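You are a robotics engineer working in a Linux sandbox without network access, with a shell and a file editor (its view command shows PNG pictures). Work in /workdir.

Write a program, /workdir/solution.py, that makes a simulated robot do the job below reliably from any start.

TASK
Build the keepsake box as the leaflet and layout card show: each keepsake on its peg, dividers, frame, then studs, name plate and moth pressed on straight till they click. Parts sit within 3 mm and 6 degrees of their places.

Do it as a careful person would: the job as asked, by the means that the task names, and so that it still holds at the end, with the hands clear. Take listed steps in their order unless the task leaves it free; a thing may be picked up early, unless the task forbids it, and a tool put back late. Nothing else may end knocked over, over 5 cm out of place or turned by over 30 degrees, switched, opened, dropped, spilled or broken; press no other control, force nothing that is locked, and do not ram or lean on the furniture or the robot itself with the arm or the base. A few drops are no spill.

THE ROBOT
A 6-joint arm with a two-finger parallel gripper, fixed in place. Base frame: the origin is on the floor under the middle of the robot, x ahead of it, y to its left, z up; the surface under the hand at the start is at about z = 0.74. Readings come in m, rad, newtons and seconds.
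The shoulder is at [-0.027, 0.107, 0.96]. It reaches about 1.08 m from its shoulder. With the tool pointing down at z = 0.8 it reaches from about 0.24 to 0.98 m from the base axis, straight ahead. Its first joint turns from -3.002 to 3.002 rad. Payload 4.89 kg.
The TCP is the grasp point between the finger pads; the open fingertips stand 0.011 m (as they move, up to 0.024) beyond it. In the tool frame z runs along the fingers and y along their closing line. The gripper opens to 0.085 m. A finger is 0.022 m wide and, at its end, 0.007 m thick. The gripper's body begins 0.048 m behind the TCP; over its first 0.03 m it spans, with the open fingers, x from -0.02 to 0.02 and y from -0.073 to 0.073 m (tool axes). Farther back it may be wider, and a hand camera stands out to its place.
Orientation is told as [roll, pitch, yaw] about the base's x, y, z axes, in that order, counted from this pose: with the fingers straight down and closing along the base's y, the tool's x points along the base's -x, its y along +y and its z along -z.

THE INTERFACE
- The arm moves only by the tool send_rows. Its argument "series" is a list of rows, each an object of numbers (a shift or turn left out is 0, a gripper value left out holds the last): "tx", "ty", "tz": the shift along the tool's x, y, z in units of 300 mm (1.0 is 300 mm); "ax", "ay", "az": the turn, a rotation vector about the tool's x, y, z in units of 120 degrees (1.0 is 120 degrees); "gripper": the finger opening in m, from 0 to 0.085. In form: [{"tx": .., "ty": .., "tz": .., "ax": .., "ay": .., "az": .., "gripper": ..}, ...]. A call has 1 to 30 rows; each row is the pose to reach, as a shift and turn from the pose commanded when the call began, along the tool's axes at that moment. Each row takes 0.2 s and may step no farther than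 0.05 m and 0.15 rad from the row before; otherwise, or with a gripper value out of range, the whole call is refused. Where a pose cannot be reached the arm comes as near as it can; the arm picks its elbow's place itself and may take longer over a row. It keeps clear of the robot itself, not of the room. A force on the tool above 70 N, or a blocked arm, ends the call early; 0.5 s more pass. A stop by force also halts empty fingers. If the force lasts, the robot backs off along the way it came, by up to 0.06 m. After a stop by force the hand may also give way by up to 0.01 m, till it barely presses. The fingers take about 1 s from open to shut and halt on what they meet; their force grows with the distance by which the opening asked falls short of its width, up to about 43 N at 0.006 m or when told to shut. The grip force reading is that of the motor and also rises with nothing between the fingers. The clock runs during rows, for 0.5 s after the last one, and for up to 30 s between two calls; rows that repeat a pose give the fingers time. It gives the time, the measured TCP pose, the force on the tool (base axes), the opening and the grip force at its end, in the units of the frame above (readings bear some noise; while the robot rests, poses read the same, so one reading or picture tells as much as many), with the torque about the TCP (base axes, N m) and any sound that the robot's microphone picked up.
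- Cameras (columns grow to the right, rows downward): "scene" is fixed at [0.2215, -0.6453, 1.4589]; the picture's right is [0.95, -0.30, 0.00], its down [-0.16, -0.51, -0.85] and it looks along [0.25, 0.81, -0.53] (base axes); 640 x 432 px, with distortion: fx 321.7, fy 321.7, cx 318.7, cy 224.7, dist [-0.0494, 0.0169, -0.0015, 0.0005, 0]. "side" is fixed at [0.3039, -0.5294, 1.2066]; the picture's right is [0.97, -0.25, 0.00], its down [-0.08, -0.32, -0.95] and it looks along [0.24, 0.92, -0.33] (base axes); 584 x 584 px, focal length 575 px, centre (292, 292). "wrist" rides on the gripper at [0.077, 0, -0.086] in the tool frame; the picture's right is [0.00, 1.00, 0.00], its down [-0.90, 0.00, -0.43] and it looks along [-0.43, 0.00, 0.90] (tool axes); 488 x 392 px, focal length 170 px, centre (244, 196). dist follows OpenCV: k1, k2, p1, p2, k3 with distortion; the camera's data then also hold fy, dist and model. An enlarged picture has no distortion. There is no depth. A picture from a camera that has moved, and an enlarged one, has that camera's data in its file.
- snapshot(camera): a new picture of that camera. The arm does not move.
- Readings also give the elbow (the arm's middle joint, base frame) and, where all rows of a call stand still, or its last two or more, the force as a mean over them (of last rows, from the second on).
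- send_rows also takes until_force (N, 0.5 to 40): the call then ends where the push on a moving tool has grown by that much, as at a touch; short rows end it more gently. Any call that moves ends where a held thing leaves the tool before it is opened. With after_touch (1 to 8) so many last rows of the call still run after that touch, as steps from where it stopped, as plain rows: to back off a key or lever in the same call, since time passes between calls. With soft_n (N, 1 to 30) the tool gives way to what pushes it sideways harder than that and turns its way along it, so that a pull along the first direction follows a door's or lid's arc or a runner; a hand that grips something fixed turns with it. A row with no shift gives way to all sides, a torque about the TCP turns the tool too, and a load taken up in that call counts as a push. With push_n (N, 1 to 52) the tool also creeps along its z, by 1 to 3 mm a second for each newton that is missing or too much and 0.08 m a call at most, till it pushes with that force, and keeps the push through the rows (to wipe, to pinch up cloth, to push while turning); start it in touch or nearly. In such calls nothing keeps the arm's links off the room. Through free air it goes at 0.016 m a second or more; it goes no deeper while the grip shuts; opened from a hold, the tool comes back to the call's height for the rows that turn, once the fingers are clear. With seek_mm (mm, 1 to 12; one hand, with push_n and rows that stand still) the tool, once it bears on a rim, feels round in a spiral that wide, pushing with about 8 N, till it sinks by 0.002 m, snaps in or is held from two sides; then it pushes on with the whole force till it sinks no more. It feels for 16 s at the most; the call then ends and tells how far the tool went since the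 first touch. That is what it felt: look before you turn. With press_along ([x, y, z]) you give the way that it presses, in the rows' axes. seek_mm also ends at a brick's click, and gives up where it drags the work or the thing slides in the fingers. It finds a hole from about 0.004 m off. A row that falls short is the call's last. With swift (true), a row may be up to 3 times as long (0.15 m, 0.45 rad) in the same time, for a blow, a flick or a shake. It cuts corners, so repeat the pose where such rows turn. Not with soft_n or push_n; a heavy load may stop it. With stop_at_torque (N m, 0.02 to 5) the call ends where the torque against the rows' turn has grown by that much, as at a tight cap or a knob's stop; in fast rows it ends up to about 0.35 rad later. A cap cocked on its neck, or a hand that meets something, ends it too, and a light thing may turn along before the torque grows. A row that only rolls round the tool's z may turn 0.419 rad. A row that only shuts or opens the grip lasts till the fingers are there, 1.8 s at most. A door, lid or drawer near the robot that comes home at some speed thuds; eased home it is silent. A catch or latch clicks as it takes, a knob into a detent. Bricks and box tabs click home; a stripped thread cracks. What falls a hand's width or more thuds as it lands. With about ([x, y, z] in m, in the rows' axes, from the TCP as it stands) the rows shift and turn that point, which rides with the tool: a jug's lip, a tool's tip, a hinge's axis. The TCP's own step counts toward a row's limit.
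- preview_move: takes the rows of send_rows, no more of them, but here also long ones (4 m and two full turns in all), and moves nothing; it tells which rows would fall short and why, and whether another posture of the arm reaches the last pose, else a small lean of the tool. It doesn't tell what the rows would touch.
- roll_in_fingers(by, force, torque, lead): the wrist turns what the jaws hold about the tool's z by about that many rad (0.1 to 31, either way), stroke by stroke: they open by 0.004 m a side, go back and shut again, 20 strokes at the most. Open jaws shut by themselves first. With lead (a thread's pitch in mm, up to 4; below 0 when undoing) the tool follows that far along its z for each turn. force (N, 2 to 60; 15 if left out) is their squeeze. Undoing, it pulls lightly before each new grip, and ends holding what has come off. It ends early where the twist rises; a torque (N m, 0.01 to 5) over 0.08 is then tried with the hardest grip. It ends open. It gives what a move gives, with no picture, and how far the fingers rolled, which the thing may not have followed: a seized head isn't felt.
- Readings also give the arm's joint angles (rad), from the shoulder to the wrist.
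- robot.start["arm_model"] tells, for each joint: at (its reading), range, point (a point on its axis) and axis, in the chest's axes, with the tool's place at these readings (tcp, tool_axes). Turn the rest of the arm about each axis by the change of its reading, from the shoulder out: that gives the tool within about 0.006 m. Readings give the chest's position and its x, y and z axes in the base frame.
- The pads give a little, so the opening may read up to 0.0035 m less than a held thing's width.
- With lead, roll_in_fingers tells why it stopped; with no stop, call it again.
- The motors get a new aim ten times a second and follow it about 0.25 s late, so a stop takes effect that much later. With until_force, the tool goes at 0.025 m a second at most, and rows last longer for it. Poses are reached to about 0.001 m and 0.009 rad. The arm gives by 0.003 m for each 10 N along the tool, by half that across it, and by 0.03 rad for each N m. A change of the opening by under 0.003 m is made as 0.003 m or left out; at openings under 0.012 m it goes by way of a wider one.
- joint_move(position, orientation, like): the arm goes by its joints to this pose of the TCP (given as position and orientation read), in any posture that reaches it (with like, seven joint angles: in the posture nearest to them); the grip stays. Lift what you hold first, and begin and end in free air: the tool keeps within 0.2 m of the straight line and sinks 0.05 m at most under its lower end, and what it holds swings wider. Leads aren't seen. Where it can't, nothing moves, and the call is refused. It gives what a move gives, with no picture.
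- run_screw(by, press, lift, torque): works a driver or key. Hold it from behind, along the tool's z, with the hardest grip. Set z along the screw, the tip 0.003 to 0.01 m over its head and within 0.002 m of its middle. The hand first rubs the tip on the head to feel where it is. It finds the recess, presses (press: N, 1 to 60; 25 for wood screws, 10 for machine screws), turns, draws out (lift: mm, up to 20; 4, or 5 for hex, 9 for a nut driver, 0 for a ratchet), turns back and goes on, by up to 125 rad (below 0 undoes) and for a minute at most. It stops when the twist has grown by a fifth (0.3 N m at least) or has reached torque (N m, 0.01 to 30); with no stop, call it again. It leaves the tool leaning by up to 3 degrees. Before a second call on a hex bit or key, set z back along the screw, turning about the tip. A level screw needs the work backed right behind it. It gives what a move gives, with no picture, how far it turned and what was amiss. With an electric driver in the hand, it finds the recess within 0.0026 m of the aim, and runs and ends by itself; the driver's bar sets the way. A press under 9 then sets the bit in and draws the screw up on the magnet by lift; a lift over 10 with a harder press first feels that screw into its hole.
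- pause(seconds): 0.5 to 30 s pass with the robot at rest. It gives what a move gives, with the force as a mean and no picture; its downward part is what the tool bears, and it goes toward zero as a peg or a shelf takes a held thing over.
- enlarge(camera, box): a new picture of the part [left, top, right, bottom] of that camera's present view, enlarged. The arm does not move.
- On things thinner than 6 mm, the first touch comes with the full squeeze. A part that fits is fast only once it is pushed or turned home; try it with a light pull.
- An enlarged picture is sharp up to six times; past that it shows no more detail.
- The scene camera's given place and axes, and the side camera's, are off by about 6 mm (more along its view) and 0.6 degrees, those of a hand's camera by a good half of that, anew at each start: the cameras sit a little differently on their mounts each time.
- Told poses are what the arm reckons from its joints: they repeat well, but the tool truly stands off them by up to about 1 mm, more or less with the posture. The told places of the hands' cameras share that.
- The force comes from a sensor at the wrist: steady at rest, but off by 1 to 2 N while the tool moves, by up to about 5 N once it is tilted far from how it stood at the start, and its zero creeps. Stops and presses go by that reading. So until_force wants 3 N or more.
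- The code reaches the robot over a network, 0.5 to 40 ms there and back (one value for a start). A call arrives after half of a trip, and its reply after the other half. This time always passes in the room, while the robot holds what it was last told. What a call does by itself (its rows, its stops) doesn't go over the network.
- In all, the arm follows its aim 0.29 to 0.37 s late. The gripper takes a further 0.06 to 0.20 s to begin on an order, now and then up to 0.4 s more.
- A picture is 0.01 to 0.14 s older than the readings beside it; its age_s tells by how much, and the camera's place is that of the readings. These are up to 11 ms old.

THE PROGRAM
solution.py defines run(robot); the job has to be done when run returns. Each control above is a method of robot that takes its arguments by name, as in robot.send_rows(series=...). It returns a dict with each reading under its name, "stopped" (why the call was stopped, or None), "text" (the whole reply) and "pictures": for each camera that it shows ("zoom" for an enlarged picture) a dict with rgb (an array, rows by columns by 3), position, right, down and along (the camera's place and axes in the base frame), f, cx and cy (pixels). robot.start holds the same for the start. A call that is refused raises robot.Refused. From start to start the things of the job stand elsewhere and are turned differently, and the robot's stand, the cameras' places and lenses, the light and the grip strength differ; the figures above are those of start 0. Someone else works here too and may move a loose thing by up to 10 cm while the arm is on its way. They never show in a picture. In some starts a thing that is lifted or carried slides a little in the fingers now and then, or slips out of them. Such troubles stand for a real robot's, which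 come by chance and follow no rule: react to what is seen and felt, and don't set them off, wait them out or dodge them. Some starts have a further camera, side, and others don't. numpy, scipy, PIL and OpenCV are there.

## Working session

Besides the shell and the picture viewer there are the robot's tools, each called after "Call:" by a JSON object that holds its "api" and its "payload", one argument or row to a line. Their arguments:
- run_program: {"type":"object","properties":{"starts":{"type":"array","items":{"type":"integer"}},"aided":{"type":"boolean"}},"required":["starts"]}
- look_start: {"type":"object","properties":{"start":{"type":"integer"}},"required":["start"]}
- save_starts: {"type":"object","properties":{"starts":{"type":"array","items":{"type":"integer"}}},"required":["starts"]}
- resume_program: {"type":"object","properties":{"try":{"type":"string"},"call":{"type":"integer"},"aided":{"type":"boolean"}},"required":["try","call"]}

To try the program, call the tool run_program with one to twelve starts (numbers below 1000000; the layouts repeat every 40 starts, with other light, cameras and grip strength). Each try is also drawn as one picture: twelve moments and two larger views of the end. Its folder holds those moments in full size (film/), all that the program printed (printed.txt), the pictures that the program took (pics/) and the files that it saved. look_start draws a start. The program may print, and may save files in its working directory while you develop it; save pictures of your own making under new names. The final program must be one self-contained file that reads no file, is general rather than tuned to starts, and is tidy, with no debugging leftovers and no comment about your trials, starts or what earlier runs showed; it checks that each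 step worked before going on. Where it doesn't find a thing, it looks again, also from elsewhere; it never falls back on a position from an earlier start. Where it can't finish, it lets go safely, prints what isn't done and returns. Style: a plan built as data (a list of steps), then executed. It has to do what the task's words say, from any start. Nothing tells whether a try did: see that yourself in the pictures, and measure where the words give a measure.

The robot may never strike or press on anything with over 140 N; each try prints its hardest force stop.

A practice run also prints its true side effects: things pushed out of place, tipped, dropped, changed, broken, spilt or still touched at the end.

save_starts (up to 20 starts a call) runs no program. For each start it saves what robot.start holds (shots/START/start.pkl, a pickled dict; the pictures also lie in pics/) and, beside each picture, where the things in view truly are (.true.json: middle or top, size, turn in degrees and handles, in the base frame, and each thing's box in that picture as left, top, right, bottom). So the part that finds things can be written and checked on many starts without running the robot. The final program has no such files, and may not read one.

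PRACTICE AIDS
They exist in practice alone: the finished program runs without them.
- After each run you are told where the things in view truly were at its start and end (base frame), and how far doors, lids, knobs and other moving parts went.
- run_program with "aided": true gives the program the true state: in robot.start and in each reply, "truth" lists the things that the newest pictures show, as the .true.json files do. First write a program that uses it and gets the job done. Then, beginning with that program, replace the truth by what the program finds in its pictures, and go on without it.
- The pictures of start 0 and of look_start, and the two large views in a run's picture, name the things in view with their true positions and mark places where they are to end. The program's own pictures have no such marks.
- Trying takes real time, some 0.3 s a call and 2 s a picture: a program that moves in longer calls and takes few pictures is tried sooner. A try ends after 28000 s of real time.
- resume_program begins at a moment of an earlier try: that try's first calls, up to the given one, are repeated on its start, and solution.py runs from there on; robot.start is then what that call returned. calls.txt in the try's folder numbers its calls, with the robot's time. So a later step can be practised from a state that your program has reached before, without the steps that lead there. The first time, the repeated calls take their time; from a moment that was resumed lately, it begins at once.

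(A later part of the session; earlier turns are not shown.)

```bash
cd /workdir; cat dev/p3_table.py dev/p4_kinds.py dev/p5_bench.py
```

```text
# ---------------------------------------------------------------- telling things from the table

BOARD_SLOPE = 64 * DEG
RACK_SLOTS = np.array([-52.5, -17.5, 17.5, 52.5])


def tones(rgb):
    """Colours as brightness, warmth and greenness; a change of light only adds to them."""
    r, g, b = np.moveaxis(np.log(np.asarray(rgb, np.float32) + 6), -1, 0)
    return np.stack([(r + g + b) / 3, r - b, g - (r + b) / 2], -1)


def disc(radius):
    return cv2.getStructuringElement(cv2.MORPH_ELLIPSE, (2 * int(radius) + 1,) * 2)


def against_table(colours, shown, table_tone, cell):
    """The tones counted from those of the bare table nearby, and where they stand out."""
    tone = tones(colours)
    bare = shown & (np.linalg.norm(tone[..., 1:] - table_tone[1:], axis=2) < 0.11)
    if bare.sum() < 100:
        return tone - table_tone, shown
    ground = np.median(tone[bare], axis=0)
    bare &= np.abs(tone[..., 0] - ground[0]) < 0.5
    for width in (40, 14):
        size = tuple(max(2, int(n * cell / 4)) for n in bare.shape[::-1])
        sums = np.dstack([(tone - ground) * bare[..., None], bare]).astype(np.float32)
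        sums = cv2.GaussianBlur(cv2.resize(sums, size, interpolation=cv2.INTER_AREA), (0, 0), width / 4)
        sums = cv2.resize(sums, bare.shape[::-1])
        ground = ground + sums[..., :3] / (sums[..., 3:] + 0.02)
        differs = tone - ground
        hue = np.linalg.norm(differs[..., 1:], axis=2)
        bare = shown & (hue < 0.09) & (differs[..., 0] < 0.18) & (differs[..., 0] > -0.3)
    return differs, shown & ((hue > 0.13) | (differs[..., 0] > 0.2) | (differs[..., 0] < -0.45))


@dataclass(eq=False)
class Blob:
    """A small thing seen on the table, not yet named."""
    pose: Pose
    size: np.ndarray
    area: float
    tone: np.ndarray
    slant: float
    is_not: set = field(default_factory=set)

    def block(self):
        half = np.maximum(self.size / 2, 10)
        return Block(self.pose, np.r_[half, 19], 0.8 * half.min())


def find_blobs(view, sheet, differs, stands_out, usable):
    """The small patches that stand out and lie well inside the usable part of the sheet."""
    mask = cv2.morphologyEx(stands_out.astype(np.uint8), cv2.MORPH_CLOSE, disc(2.5 / sheet.cell))
    mask = cv2.morphologyEx(mask, cv2.MORPH_OPEN, disc(2 / sheet.cell))
    inside = cv2.erode(usable.astype(np.uint8), disc(2), borderValue=0)
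    blobs = []
    for contour in cv2.findContours(mask, cv2.RETR_EXTERNAL, cv2.CHAIN_APPROX_NONE)[0]:
        area = cv2.contourArea(contour) * sheet.cell ** 2
        if not 60 < area < 2200 or not inside[contour[:, 0, 1], contour[:, 0, 0]].all():
            continue
        patch = cv2.drawContours(np.zeros_like(mask), [contour], 0, 1, -1) > 0
        points = sheet.point(*np.nonzero(patch)[::-1])
        middle = points.mean(0)
        pose = flat(middle, bearing(np.linalg.eigh(np.cov(points[:, :2].T))[1][:, 1]))
        size = np.ptp(pose.inv() @ points, axis=0)[:2]
        if size[0] < 80 and size[1] > 7:
            blobs.append(Blob(pose, size, area, differs[patch].mean(0), apart(middle, view.pose.p) / (view.pose.p - middle)[2]))
    return blobs


def overview(sheet, views, table_tone):
    """Joins views: where bare table was seen, and the tones in the nearest view."""
    points = sheet.points()
    bare, nearest, joined = np.zeros(points.shape[:2], np.uint8), np.inf, 0
    for view in views:
        colours, shown = sheet.draw(view)
        differs, stands_out = against_table(colours, shown, table_tone, sheet.cell)
        bare |= cv2.morphologyEx((shown & ~stands_out).astype(np.uint8), cv2.MORPH_OPEN, disc(3))
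        distance = np.linalg.norm(points - view.pose.p, axis=2) + 1e4 * ~shown
        joined = np.where((distance < nearest)[..., None], differs, joined)
        nearest = np.minimum(nearest, distance)
    _, labels, stats, _ = cv2.connectedComponentsWithStats(bare)
    return bare & (stats[labels, cv2.CC_STAT_AREA] * sheet.cell ** 2 > 10000), joined


def find_boards(sheet, bare, differs):
    """The leaflet and the card: long straight feet of big pale things that face the robot."""
    depth = int(60 / sheet.cell)
    hides = cv2.dilate(bare, np.ones((depth, 1)), anchor=(0, 0)) == 0
    pale = cv2.dilate(differs[..., 0], np.ones((6, 1)), anchor=(0, 0)) > 0.3
    rows, columns = np.nonzero((bare[:-1] > 0) & hides[1:] & pale[1:])
    feet = sheet.point(columns, rows)
    feet = feet[np.abs((sheet.pose.inv() @ feet)[:, 1] - 150) < 150]
    boards = []
    while len(feet):
        lines = [flat(p, sheet.pose.yaw + a * DEG) for p in feet[::10] for a in range(-36, 37)]
        line = max(lines, key=lambda line: (np.abs((feet - line.p) @ line.R[:, 1]) < 3).sum())
        x, y, _ = (line.inv() @ feet).T
        run = np.sort(x[np.abs(y) < 5])
        run = max(np.split(run, 1 + np.flatnonzero(np.diff(run) > 40)), key=len)
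        if len(run) * sheet.cell < 120:
            break
        feet = feet[(np.abs(y) > 12) | (x < run[0]) | (x > run[-1])]
        ends = (run[0] - 5, run[-1] + 5)
        boards += [block(ends, (0, 300), (-25, 0)).moved(line @ Pose(R=turn(BOARD_SLOPE * X))),
                   block(ends, (0, 200), (0, 4)).moved(line)]
    return boards


def frame_pattern(x, y):
    out = np.maximum(np.abs(x) - 111, np.abs(y) - 91)
    return np.where((out < 14) & (out > -40), (out < 0) & (out > -22), np.nan)


def rack_pattern(x, y):
    slot = np.abs(y[..., None] - RACK_SLOTS).min(-1) < 4
    return np.where((np.abs(x) < 78) & (np.abs(y) < 85), np.where((np.abs(x) < 22) & (np.abs(y) < 66), 1, 0.8 * slot), np.nan)


def tealness(differs):
    return np.clip(-differs[..., 1], 0, 0.3) * (differs[..., 2] > 0.1)


# ---------------------------------------------------------------- the parts

@dataclass
class Grip:
    """A way to hold a part: the tool's pose in the part's axes."""
    pose: Pose
    width: float
    play: float = 12.0
    cost: float = 0.0
    exact: bool = True
    rock: float = 0.0

    @property
    def release(self):
        """The opening that lets go."""
        return max(self.width + 6, 12)

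    def tool(self, part):
        """The tool's pose for a part at this pose; a part in a slot may be rocked about its foot."""
        return part @ Pose(R=turn(self.rock * X)) @ self.pose


def pinch(point, yaw, lean, width, inset=11.0, **options):
    """A grip in which the fingertips' edge passes through the point, `inset` from its lower end."""
    axes = tool_axes(yaw, lean)
    return Grip(Pose(point - axes @ (np.copysign(11 - inset, lean), 0, tip_length(width)), axes), width, **options)


def low_pinches(height, yaws, width, shifts=(0,), cost=0.0, exact=True):
    """Grips of a low thing, upright ones and leaning ones for reaching far."""
    for yaw, lean, shift, play in product(yaws, (0, 15, 25, 35, 45, -15, -30, -45), shifts, (12, 6)):
        inset = min(11, 2 / max(abs(np.sin(lean * DEG)), 0.01))
        point = shift * level(yaw) + (height + inset * abs(np.sin(lean * DEG))) * Z
        yield pinch(point, yaw, lean * DEG, width, inset, play=play, exact=exact and lean == 0 and shift == 0,
                    cost=cost + abs(lean) / 8 + abs(shift) / 2 + (12 - play) / 2)


@dataclass(eq=False)
class Kind:
    """A sort of part. Its origin is the middle of its underside. It fits in `turns` ways round;
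    `yaws` are the turns from which a first fit starts, none if its outline is round."""
    name: str
    shape: Body
    blocks: list
    grips: list
    turns: int
    looks: tuple = ()
    yaws: tuple = (0, np.pi)

    @property
    def height(self):
        return max(b.corners()[:, 2].max() for b in self.blocks)

    def unlikeness(self, blob):
        flank = 0.8 * np.ptp(self.shape.points, axis=0)[1:].prod()
        seen = np.r_[blob.tone, np.sqrt(max(blob.area - flank * (blob.slant - 0.3), 0.6 * blob.area))]
        return min(np.linalg.norm((seen - look) / (0.16, 0.07, 0.04, 3.0)) for look in self.looks)

    @property
    def freedom(self):
        return SLIDE_AND_TURN if self.yaws else SLIDE

    def poses_like(self, pose):
        return [pose @ flat((0, 0, 0), 2 * np.pi * k / self.turns) for k in range(self.turns)]


@dataclass(eq=False)
class Part:
    kind: Kind
    pose: Pose

    def blocks(self):
        return [b.moved(self.pose) for b in self.kind.blocks]

    def corners(self, margin=0.0):
        return np.vstack([Block(b.pose, b.half + margin).corners() for b in self.blocks()])


ROUND = 24


def round_kind(name, profile, width, looks, tips=1.5, lobes=0.0):
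    blocks = [post(0, 0, max(r, s), (low, high)) for (r, low), (s, high) in zip(profile, profile[1:]) if high > low]
    yaws = np.arange(ROUND) * 2 * np.pi / ROUND
    return Kind(name, lathe(profile, lobes), blocks, list(low_pinches(tips, yaws, width, (0, -6, 6))), ROUND, looks,
                tuple(yaws[:4]) if lobes else ())


def divider_kind(name, length):
    grips = []
    for yaw, lean, shift, rock, depth in product((0, np.pi), (0, -20, 20, -35, 35), (0, -24, 24, -36, 36, -50, 50, -66, 66),
                                                 (0, -4, 4), (24, 17, 12, 8)):
        grip = pinch(np.array((shift, 0, 31 - depth)), yaw, lean * DEG, 3, play=9, rock=rock * DEG,
                     cost=abs(lean) / 6 + abs(shift) / 12 + abs(rock) + (24 - depth) / 2.5)
        near_end = (grip.pose @ CAMERA).inv() @ (31 * Z - length / 2 * level(yaw))
        grip.cost += 4 * (abs(near_end[1]) > near_end[2])
        grips.append(grip)
    slab = block((-length / 2, length / 2), (-1.5, 1.5), (0, 31))
    return Kind(name, Body([slab.corners()], key=(1, 0, -1)), [slab], grips, 2)


def frame_kind():
    rails = ([block((-111, 111), (s * 69, s * 91), (0, 12)) for s in (-1, 1)] +
             [block((s * 89, s * 111), (-91, 91), (0, 12)) for s in (-1, 1)])
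    grips = []
    for side, flip, shift, lean in product(range(4), (0, np.pi), (0, -30, 30), (0, -20, 20)):
        point = flat((0, 0, 0), side * np.pi / 2) @ (shift, 100 if side % 2 else 80, 1.5 + 11 * abs(np.sin(lean * DEG)))
        grips.append(pinch(point, side * np.pi / 2 + flip, lean * DEG, 22, play=14, exact=lean == 0,
                           cost=3 * (side % 2) + abs(shift) / 8 + abs(lean) / 8))
    top = rectangle(111, 91, 12, trim=3) + rectangle(89, 69, 12, sign=-1, trim=3)
    return Kind("frame", Wire(top, key=(-1, 1, 0.3)), rails, grips, 2)


def plate_kind():
    plan = [(np.array((27.2, 4.8)) + 4.5 * level(a)[:2]) * (sx, sy)
            for sx, sy, a in product((-1, 1), (-1, 1), np.linspace(0, np.pi / 2, 5))]
    grips = [*low_pinches(1.5, (0, np.pi), 18.7, (0, -12, 12, -24, 24)),
             *low_pinches(1.5, (-np.pi / 2, np.pi / 2), 63, cost=2, exact=False)]
    return Kind("name plate", Body([prism(plan, (0, 10))], key=(1, 0, -1)), [block((-32, 32), (-9.5, 9.5), (0, 11))],
                grips, 1, [(0.17, 0.59, -0.03, 37)])


def moth_kind():
    fore = [(1, -1.5), (2.5, 5.5), (5.9, 9.6), (11, 12.8), (17.2, 14.5), (19.8, 11.5), (19.8, 6.7), (17.7, 1.7), (13.8, -1.8)]
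    hind = [(1, -2.4), (13.8, -2), (16.2, -6), (16.2, -9.8), (12.9, -13.5), (8.8, -15), (4.7, -12.3), (1.7, -8.2)]
    wings = [prism(np.array(wing) * (s, 1), (9.3, 12.3)) for wing in (fore, hind) for s in (-1, 1)]
    trunk = prism([(0, -11.7), (-1.8, -1.5), (1.8, -1.5), (-1.8, 8.8), (1.8, 8.8), (0, 9.8)], (9, 12))
    hub = lathe([(7, 0), (7, 9)]).points
    grips = [*low_pinches(1.5, (0, np.pi), 29.6),
             *low_pinches(1.5, (-np.pi / 2, np.pi / 2), 40, (-6, 6), cost=2, exact=False)]
    return Kind("moth", Body(wings + [trunk, hub], key=(1, 0, -1)),
                [block((-20, 20), (-15, 14.5), (9, 12.5), 4), post(0, 0, 7, (0, 9))], grips, 1, [(-0.27, 0.86, 0.16, 31)])


REEL = round_kind("reel", [(12, 0), (12, 2.4), (11.4, 3), (11.4, 25), (12, 25.6), (12, 28)], 24,
                  [(0.27, 0.61, -0.02, 27.5)])
THIMBLE = round_kind("thimble", [(10, 0), (10, 2), (9.3, 3.7), (8.1, 18), (6.2, 21.4), (4.8, 22.1), (0, 23)], 18.2,
                     [(0.35, 0.14, -0.01, 13), (0, 0.1, 0, 20)], tips=4)
BEAD = round_kind("bead", [(7, 0), (10.5, 3), (11.9, 6.7), (12, 10), (11.9, 13.3), (10.5, 17), (7, 20)], 23.8,
                  [(-0.1, -0.7, -0.09, 22.5)])
PAWN = round_kind("pawn", [(11, 0), (11, 8), (7, 11), (4, 17), (7, 18.6), (3.7, 20.4), (6, 23), (6, 26), (2.5, 29)],
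                  22, [(-0.66, 0.1, -0.02, 19)])
FLOWER = round_kind("flower", [(9.1, 0), (11.3, 4.4), (12, 14.5), (8.3, 15.5), (7.6, 19.8), (4.6, 20), (3.1, 23)], 23.5,
                    [(0.32, 0.36, -0.28, 23.7)], lobes=0.065)
BELL = round_kind("bell", [(12, 0), (11.8, 1.5), (9, 6.2), (8.3, 15), (6.1, 19), (2.5, 20.7), (2.5, 24), (4, 26), (2, 28.6)],
                  17.7, [(-0.28, 0.74, 0.15, 21)], tips=6.5)
ACORN = round_kind("acorn", [(7.3, 0), (10.4, 2.6), (11.1, 8.7), (9.5, 9), (9.6, 16.6), (7.1, 22.6), (1.6, 26.8)], 21.8,
                   [(-0.28, 0.72, -0.04, 21.4)])
PULL = round_kind("pull", [(8.5, 0), (8.5, 3), (6.5, 6), (7, 12), (12, 15), (12, 21), (7, 25)], 23.5,
                  [(0.78, 0.14, -0.01, 23)])
BOBBIN = round_kind("bobbin", [(10, 0), (10, 2.4), (9.4, 3), (9.4, 18), (10, 18.6), (10, 21)], 20, [(0.2, 0.5, 0.08, 22.4)])
STUD = round_kind("stud", [(8, 0), (8, 8.7), (6.3, 10.2), (0, 11)], 16.1, [(0.42, 0.13, -0.01, 13.5)])
LONG, SHORT = divider_kind("long divider", 199), divider_kind("short divider", 159)
FRAME, PLATE, MOTH = frame_kind(), plate_kind(), moth_kind()
DIVIDERS, CAPS = (LONG, SHORT), (STUD, PLATE, MOTH)
SMALL_KINDS = (REEL, THIMBLE, BEAD, PAWN, FLOWER, BELL, ACORN, PULL, BOBBIN) + CAPS


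LETTERING = (
    "##..##.#####.#####.####...###...##...##..##.#####.####.",
    "##.###.#####.#####.#####.#####..###..##.##..#####.####.",
    "#####..##....##....##.##.##.##..###..##.##..##....##.#.",
    "#####..####..####..##.##.###....###..####...####..###..",
    "#####..#####.#####.#####.#####.##.#..####...####..####.",
    "#####..####..####..####....###.##.##.#####..##......###",
    "######.##....##....##....#..##.#####.##.##..##....#..##",
    "##..##.#####.#####.##....#####.#####.##..##.#####.#####",
    "##..##.#####.#####.##.....###.##...#.##..##.#####..###.",
)


def lettering_score(view, pose):
    """How well the name plate's lettering reads if the plate lies about at this pose."""
    colours, _ = Sheet(pose @ Pose(10.5 * Z), (61, 14), 0.25).draw(view)
    wanted = np.array([[mark == "#" for mark in row] for row in LETTERING[::-1]], np.float32)
    return cv2.matchTemplate(colours[..., 2], cv2.resize(wanted, None, fx=4, fy=4), cv2.TM_CCOEFF_NORMED).max()


# ---------------------------------------------------------------- what stands on the table

TALLEST = 30.0


def clearance(points, blocks, enough=20.0):
    """The least distance from the points to the blocks, up to `enough`."""
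    low, high = points.min(0), points.max(0)
    for b in blocks:
        extent = np.abs(b.pose.R) @ b.half + max(enough, 0)
        if (b.pose.p - extent < high).all() and (b.pose.p + extent > low).all():
            enough = min(enough, b.distance(points).min())
    return enough


BODY_POINTS = np.vstack([b.skin(12) for b in BODY_BLOCKS])


@lru_cache(maxsize=None)
def hand_points(gap):
    return np.vstack([b.skin(3.5 if b.pose.p[2] > -15 else 6) for b in finger_blocks(gap)] + [BODY_POINTS])


class Bench:
    """The box, what is built into it so far, and all else that was seen on the table."""

    def __init__(self, box, table_tone):
        self.box, self.table_tone = box, table_tone
        self.z = box.p[2]
        self.sheet = Sheet(box @ Pose((0, 120, 0)), (1400, 800), 2.0)
        self.bare = self.rack = None
        self.boards, self.built, self.loose, self.blobs = [], [], [], []

    def fixed_blocks(self):
        blocks = self.boards + [b.moved(self.box) for b in BOX_BLOCKS]
        if self.rack:
            blocks.append(block((-23, 23), (-68, 68), (0, 17)).moved(self.rack))
        return blocks

    def blocks(self, without=None):
        parts = [part for part in self.built + self.loose if part is not without]
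        return self.fixed_blocks() + [b for part in parts for b in part.blocks()] + [b.block() for b in self.blobs]

    def room(self, tool, gap, blocks, enough=6.0):
        """The hand's clearance at this pose; far below 0 if the arm cannot get there or lift from there."""
        if not (reachable(tool) and reachable(tool + 25 * Z)):
            return -99.0
        points, joints = tool @ hand_points(round(gap)), wrist_joints(tool)
        if points[:, 2].min() < self.z or joints[:, 2].min() < self.z + 80 or clearance(joints, blocks, 75) < 75:
            return -99.0
        return clearance(points, blocks, enough)

    def headroom(self, points):
        """How high the lowest of the points is over whatever is, or may be put, under or near it."""
        tops = np.vstack([b.skin(6) for b in self.blocks() if b.corners()[:, 2].max() > self.z + TALLEST])
        cells = [tuple(((p[:, :2] - self.box.p[:2]) // 6 + 200).astype(int).clip(0, 399).T) for p in (tops, points)]
        heights = np.full((400, 400), self.z + TALLEST)
        np.maximum.at(heights, cells[0], tops[:, 2])
        return (points[:, 2] - cv2.dilate(heights, disc(3))[cells[1]]).min()

    def map_out(self, views):
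        """Finds the table, the leaflet, the card, the rack and the frame in wide views."""
        self.bare, differs = overview(self.sheet, views, self.table_tone)
        self.boards = find_boards(self.sheet, self.bare, differs)
        yaws = np.arange(0, 180, 3) * DEG
        if self.rack is None:
            rack, score = spot(self.sheet, np.clip(differs[..., 1], 0, 0.6), rack_pattern, 120, yaws)
            self.rack = rack if score > 0.55 else None
        if not any(part.kind is FRAME for part in self.built):
            frame, score = spot(self.sheet, tealness(differs), frame_pattern, 165, yaws)
            self.loose = [part for part in self.loose if part.kind is not FRAME] + [Part(FRAME, frame)] * (score > 0.6)

    def scan(self, view, middle, size):
        """Renews the list of small things in the part of the table that the view shows."""
        sheet = Sheet(flat((*middle[:2], self.z + 10), self.box.yaw), size, 1.0)
        colours, shown = sheet.draw(view)
        differs, stands_out = against_table(colours, shown, self.table_tone, sheet.cell)
        known = self.fixed_blocks() + [b for part in self.built + self.loose for b in part.blocks()]
        hidden = Body([Block(b.pose, b.half + 2.5).corners() for b in known]).mask(view, Pose())
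        hidden = view.sample(view.project(sheet.points()), hidden) > 0
        found = [b for b in find_blobs(view, sheet, differs, stands_out & ~hidden, shown) if self.on_table(b.pose.p)]
        in_view = cv2.erode((shown & ~hidden).astype(np.uint8), disc(16), borderValue=0)
        for old in self.blobs[:]:
            twin = min(found, key=lambda new: apart(new.pose.p, old.pose.p), default=None)
            if twin and apart(twin.pose.p, old.pose.p) < 14:
                twin.is_not = old.is_not
                self.blobs.remove(old)
            elif sheet.value(in_view, old.pose.p):
                self.blobs.remove(old)
        self.blobs += found

    def on_table(self, point):
        """Whether bare table was seen on both sides of the point, one way or the other."""
        sides = [[any(self.sheet.value(self.bare, point + s * d * way) for d in range(12, 60, 4)) for s in (-1, 1)]
                 for way in self.box.R.T[:2]]
        return np.sum(sides) >= 2

    def free_spots(self, near, radius):
        """Places with bare table all round, the nearest first."""
        room = cv2.distanceTransform(self.bare, cv2.DIST_L2, 3)[::10, ::10] * self.sheet.cell
        blocks = self.blocks()
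        spots = [p for p in self.sheet.points()[::10, ::10][room > radius]
                 if 480 < apart(p, SHOULDER) < 860 and clearance(p[None] + 5 * Z, blocks, radius) >= radius]
        return sorted(spots, key=lambda p: apart(p, near))
```

```bash
cd /workdir; cat dev/p6_look.py dev/p7_handle.py
```

```text
# ---------------------------------------------------------------- moving about and looking

CALIBRATION_VIEWS = (((0, -40, 330), (90, 0, 0)), ((30, 0, 300), (10, 0, 22)), ((-30, 0, 300), (10, 10, -22)),
                     ((0, -30, 300), (90, -15, 0)), ((30, 0, 300), (170, 10, 22)), ((-30, 0, 300), (170, 0, -22)),
                     ((0, -20, 220), (90, 5, 0)))
TILES = ((-135, -60), (-405, -60), (-405, 200), (-135, 200), (135, 200), (405, 200), (405, -60), (135, -60))
TILE = (350, 330)


class Scout:
    """Carries the hand over the table and finds things with its camera."""

    def __init__(self, robot):
        self.hand = Hand(robot)
        self.eye = Eye(robot, self.hand)
        self.bench = None
        self.held = None

    def travel(self, goal, gap=None):
        """Goes up, over everything on the way, and down to the goal."""
        hand = self.hand
        points = hand_points(round(max(hand.gap, gap or 0)))[::5]
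        if self.held:
            points = np.vstack([points] + [b.skin(6) for b in self.held.blocks()])
        ends = [hand.aim, goal]
        for _ in range(3):
            line = path(*ends, 12)
            lack = 12 - self.bench.headroom(np.vstack([pose @ points for pose in ends[:1] + line]))
            if lack < 1:
                break
            low = min(pose.p[2] for pose in ends)
            line = [pose.at_height(low) for pose in ends[:1] + line]
            cruise = low + 12 - self.bench.headroom(np.vstack([pose @ points for pose in line]))
            ends = [within_reach(pose.at_height(max(pose.p[2], cruise))) for pose in ends]
        step = 25 if self.held else 40
        if ends[0].p[2] > hand.aim.p[2] + 1:
            hand.move(ends[0], step=step)
        hand.move(ends[1], ends[1], goal, step=step, gap=gap)

    def travel_round(self, goal):
        """Carries the held part to the goal by a way that does not cross the box."""
        box, held = self.bench.box, self.held
        points = np.vstack([hand_points(round(self.hand.gap))[::5], held.corners()])
        start, end = (box.inv() @ (pose @ held.pose.p) for pose in (self.hand.aim, goal))
        stations = [np.array((x, y, end[2])) for x, y in product((-150, end[0], 150), (-130, end[1], 108))]
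        tools = [goal + box.R @ (station - end) for station in stations]
        usable = [i for i, tool in enumerate(tools) if reachable(tool) and self.bench.headroom(tool @ points) > 8]

        def cost(way):
            line = [start, *(stations[i] for i in way), end]
            return sum(apart(a, b) * (1 + 30 * (np.abs(np.linspace(a, b, 40)[:, :2]) < (120, 100)).all(1).mean()) + 1
                       for a, b in zip(line, line[1:]))

        for i in min((way for n in range(4) for way in permutations(usable, n)), key=cost):
            self.travel(tools[i])
        self.travel(goal)

    def look_from_above(self, point, height):
        """Brings the camera to where it has a clear view of the point from about this height."""
        blocks = self.bench.blocks()
        others = [b for b in blocks if b.distance(point + 10 * Z) > 0]
        outward = bearing(point - SHOULDER)
        choices = sorted(product(range(-150, 151, 30), (0, 15, 30), (0.3, 0.5, 0.7), (0, 50, 120)),
                         key=lambda c: abs(c[0]) / 60 + c[1] / 30 + 6 * c[2] + c[3] / 20)
        for yaw, lean, slant, higher in choices:
            way = outward + yaw * DEG
            sight = (height + higher) * (Z - slant * level(way))
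            tool = camera_at(point + sight, tool_axes(way, lean * DEG))
            if (self.bench.room(tool, WIDEST, blocks, 15) >= 15
                    and clearance(point + np.linspace(12, 100, 20)[:, None] * sight / sight[2], others) > 9):
                return self.travel(tool, WIDEST)
        self.travel(within_reach(camera_at(point + HIGH * Z, tool_axes(outward))), WIDEST)

    def get_bearings(self):
        """Finds the box, and from several views of it how the camera sits."""
        hand, eye = self.hand, self.eye
        box = find_box(hand, eye)
        views = []
        for place, (yaw, lean, side) in CALIBRATION_VIEWS:
            hand.move(camera_at(box @ place, tool_axes(box.yaw + yaw * DEG, lean * DEG, side * DEG)))
            views.append(eye.close(box @ BOX_CORNERS))
        box = calibrate(eye, views, box)
        hand.move(camera_at(box @ (0, -30, HIGH), tool_axes(box.yaw + np.pi / 2)))
        view = eye.wide()
        ring = view.project(box @ np.array(list(product(range(-150, 151, 5), (-130, 130), (0,)))))
        self.bench = Bench(box, np.median(tones(view.sample(ring)[view.sees(ring)]), axis=0))

    def survey(self):
        """Looks over the whole table, tile by tile."""
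        box, wide, close = self.bench.box, [], []
        for x, y in TILES:
            self.travel(within_reach(camera_at(box @ (x, y - 30, HIGH), tool_axes(box.yaw + np.pi / 2))), WIDEST)
            wide.append(self.eye.wide())
            close.append(self.eye.close(box @ ((x, y, 0) + np.array(list(product((-1, 1), (-1, 1), (0,)))) * (*TILE, 0) / 2)))
        self.bench.map_out(wide)
        if self.bench.rack:
            self.look_at_rack()
        for (x, y), view in zip(TILES, close):
            self.bench.scan(view, box @ (x, y, 0), TILE)

    def look_round(self, point):
        """Looks again at what stands within a hand's length of the point."""
        self.look_from_above(point, 340)
        self.bench.scan(self.eye.near(point, 150), point, (300, 300))

    def find(self, kind):
        """A loose part of this kind, newly measured."""
        search = {LONG: self.search_rack, SHORT: self.search_rack, FRAME: self.search_frame}.get(kind, self.search_table)
        part = search(kind)
        if part is None:
            self.survey()
            for blob in self.bench.blobs:
                blob.is_not.clear()
            part = search(kind)
        if part is None:
            raise Stuck("it was not found")
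        return part

    def search_table(self, kind):
        bench = self.bench
        for _ in range(10):
            likely = [b for b in bench.blobs if kind not in b.is_not and kind.unlikeness(b) < 5]
            if not likely:
                break
            point = min(likely, key=kind.unlikeness).pose.p
            self.look_from_above(point - 10 * Z, 190)
            bench.scan(self.eye.near(point, 85), point, (170, 170))
            blob = min(bench.blobs, key=lambda b: apart(b.pose.p, point), default=None)
            if blob is None or apart(blob.pose.p, point) > 14:
                self.look_round(point - 10 * Z)
                continue
            part = recognise(self.eye.near(blob.pose.p, 42), blob, kind, bench.z)
            if part:
                bench.blobs.remove(blob)
                bench.loose.append(part)
                return part
            blob.is_not.add(kind)
        return None

    def look_at_rack(self):
        """Renews the list of dividers that stand in the rack. Gives the view."""
        bench = self.bench
        self.look_from_above(bench.rack.p, 260)
        view = self.eye.near(bench.rack.p + 20 * Z, 125)
        bench.loose = [part for part in bench.loose if part.kind not in DIVIDERS]
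        for y in RACK_SLOTS:
            seeds = [bench.rack @ Pose((0, y + aside, 5)) for aside in (0, -4, 4, -8, 8)]
            fits = {k: best_fit([view], k.shape, seeds, SLIDE_AND_TURN, (4, 2.5, 1.2)) for k in DIVIDERS}
            best = max(fits, key=lambda k: fits[k][1] ** 2 * k.blocks[0].half[0])
            if fits[best][1] > 0.3:
                bench.loose.append(Part(best, fits[best][0]))
        return view

    def search_rack(self, kind):
        bench = self.bench
        if bench.rack:
            bench.scan(self.look_at_rack(), bench.rack.p, (280, 220))
        return min((part for part in bench.loose if part.kind is kind),
                   key=lambda part: apart(part.pose.p, SHOULDER), default=None)

    def search_frame(self, kind):
        for part in self.bench.loose:
            if part.kind is kind:
                self.look_from_above(part.pose.p, 300)
                view = self.eye.near(part.pose.p, 175)
                part.pose, share = best_fit([view], kind.shape, around(part.pose, 5), SLIDE_AND_TURN, (7, 4, 2))
                self.bench.scan(view, part.pose.p, (340, 340))
                if share > 0.5:
                    return part
        return None


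def recognise(view, blob, kind, table):
    """The part that the blob is, if a close view shows it to be of this kind."""
    start, scores = blob.pose.at_height(table), {}
    for other in SMALL_KINDS:
        if other.unlikeness(blob) < 5:
            seeds = [start @ flat((0, 0, 0), yaw) for yaw in other.yaws] or [start]
            pose, _ = best_fit([view], other.shape, seeds, other.freedom, (5, 3, 1.5))
            pose, share = fine_fit(view, other.shape, pose, other.freedom)
            scores[other] = (share - 0.08 * other.unlikeness(blob), pose)
    if kind not in scores or scores[kind][0] < max(0.3, max(s for s, _ in scores.values()) - 0.1):
        return None
    pose = scores[kind][1]
    if kind is PLATE:
        pose = max((pose, pose @ flat((0, 0, 0), np.pi)), key=lambda way: lettering_score(view, way))
    return Part(kind, pose)


# ---------------------------------------------------------------- taking and putting down

def crowding(room):
    return 1.5 * max(0.0, 6 - room)


class Handler(Scout):
    """Takes parts up and puts them down. `held` is the part in the fingers, in the tool's axes."""

    def __init__(self, robot):
        super().__init__(robot)
        self.grip = self.taken_at = None

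    def best_place(self, grip, places, blocks):
        """Of these poses for a part, the one that is easiest with this grip, and its cost."""
        best = (None, np.inf)
        for pose in sorted(places, key=lambda pose: abs(posture(pose @ grip.pose)[2])):
            twist = abs(posture(pose @ grip.pose)[2]) / 2
            if twist < best[1]:
                room = self.bench.room(pose @ grip.pose, grip.release, blocks)
                if room > 0.5 and twist + crowding(room) < best[1]:
                    best = (pose, twist + crowding(room))
        return best

    def choose_grip(self, part, seats):
        """The best grip of the part, and the seat to take it to; no seat if the grip is only
        good for moving the part to an easier place."""
        blocks = self.bench.blocks(without=part)
        best, least, seat_for = None, np.inf, {}
        for grip in sorted(part.kind.grips, key=lambda grip: grip.cost):
            tool = grip.tool(part.pose)
            cost = grip.cost + abs(posture(tool)[2]) / 2 + 10 * (not grip.exact)
            if cost >= least:
                continue
            room = self.bench.room(tool, grip.width + grip.play, blocks)
            if room < 1 or cost + crowding(room) >= least:
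                continue
            seat, seating = self.best_place(grip, seats, blocks) if grip.exact else (None, 0.0)
            cost += crowding(room) + min(seating, 20)
            if cost < least and (seat or part.kind in SMALL_KINDS):
                best, least = (grip, seat), cost
        if best is None:
            raise Trouble("there is no room to grip it")
        return best

    def measure(self, part):
        """Looks at the part where it is thought to be. Gives its pose and the share that fits."""
        view = self.eye.close(part.corners(9))
        shape, freedom = part.kind.shape, part.kind.freedom
        found = fit([view], shape, part.pose, freedom, (4, 2, 1, 0.7))
        if part.kind in SMALL_KINDS:
            found = max(found, fine_fit(view, shape, part.pose, freedom), key=lambda found: found[1])
        return found

    def pick(self, part, grip):
        hand, kind = self.hand, part.kind
        opening = grip.width + grip.play
        rise = max(TALLEST + 12, part.corners()[:, 2].max() - self.bench.z + 10) - (
            (grip.tool(part.pose) @ hand_points(round(opening)))[:, 2].min() - self.bench.z)
        self.travel(within_reach(grip.tool(part.pose) + rise * Z), opening)
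        pose, share = self.measure(part)
        if share < 0.35 or apart(pose.p, part.pose.p) > 4:
            raise Trouble("it is no longer where it was seen")
        part.pose = pose
        tool = grip.tool(part.pose)
        hand.settle(within_reach(tool + rise * Z))
        if hand.feel(tool, 5):
            raise Trouble("the fingers met something on the way down")
        pose, share = self.measure(part)
        if share < 0.25 or apart(pose.p, part.pose.p) > 3:
            raise Trouble("it is not between the fingers")
        hand.grip(0)
        if abs(hand.gap - grip.width) > 1.3 + 0.03 * grip.width:
            hand.grip(opening)
            raise Trouble("what the fingers closed on is %.0f mm wide" % hand.gap)
        self.bench.loose.remove(part)
        self.grip, self.held, self.taken_at = grip, Part(kind, grip.pose.inv()), hand.pose
        if kind in SMALL_KINDS:
            shift = grip.pose.inv() @ (part.pose.inv() @ pose.p) - self.held.pose.p
            standing = (hand.pose @ (self.held.pose + shift * X)).at_height(part.pose.p[2])
            self.held.pose = hand.pose.inv() @ self.measure(Part(kind, standing))[0]
        hand.move(hand.aim + 20 * tool.R @ grip.pose.R.T @ Z, step=10)

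    def carried(self):
        """The held part in the base frame."""
        return Part(self.held.kind, self.hand.pose @ self.held.pose)

    def let_go(self):
        """Opens the fingers a little and lifts them clear."""
        hand = self.hand
        hand.ease()
        hand.grip(self.grip.release)
        self.held = None
        hand.move(within_reach(hand.aim + 45 * Z), step=15)

    def put_back(self):
        """Puts the held part down where it was taken from."""
        self.travel(self.taken_at + 55 * Z)
        self.hand.settle(self.taken_at + 25 * Z)
        self.hand.feel(self.taken_at + -2 * Z, 10)
        self.bench.loose.append(self.carried())
        self.let_go()

    def set_aside(self):
        """Puts the held part down on a free bit of table that is easy to reach."""
        hand, bench, held = self.hand, self.bench, self.held
        radius = np.linalg.norm(Part(held.kind, Pose()).corners()[:, :2], axis=1).max()
        for point in bench.free_spots(hand.pose.p, radius + 30)[:30]:
            places = [flat(point, a * DEG) for a in range(0, 360, 15)]
            place, cost = self.best_place(self.grip, places, bench.blocks())
            if cost < 2:
                tool = place @ held.pose.inv()
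                self.travel(tool + (TALLEST + 12) * Z)
                hand.feel(tool + -3 * Z, 4)
                if self.carried().pose.p[2] > bench.z + 14:
                    raise Trouble("something is in the way on the table")
                self.let_go()
                return self.look_round(point)
        raise Trouble("there is no free place on the table")
```

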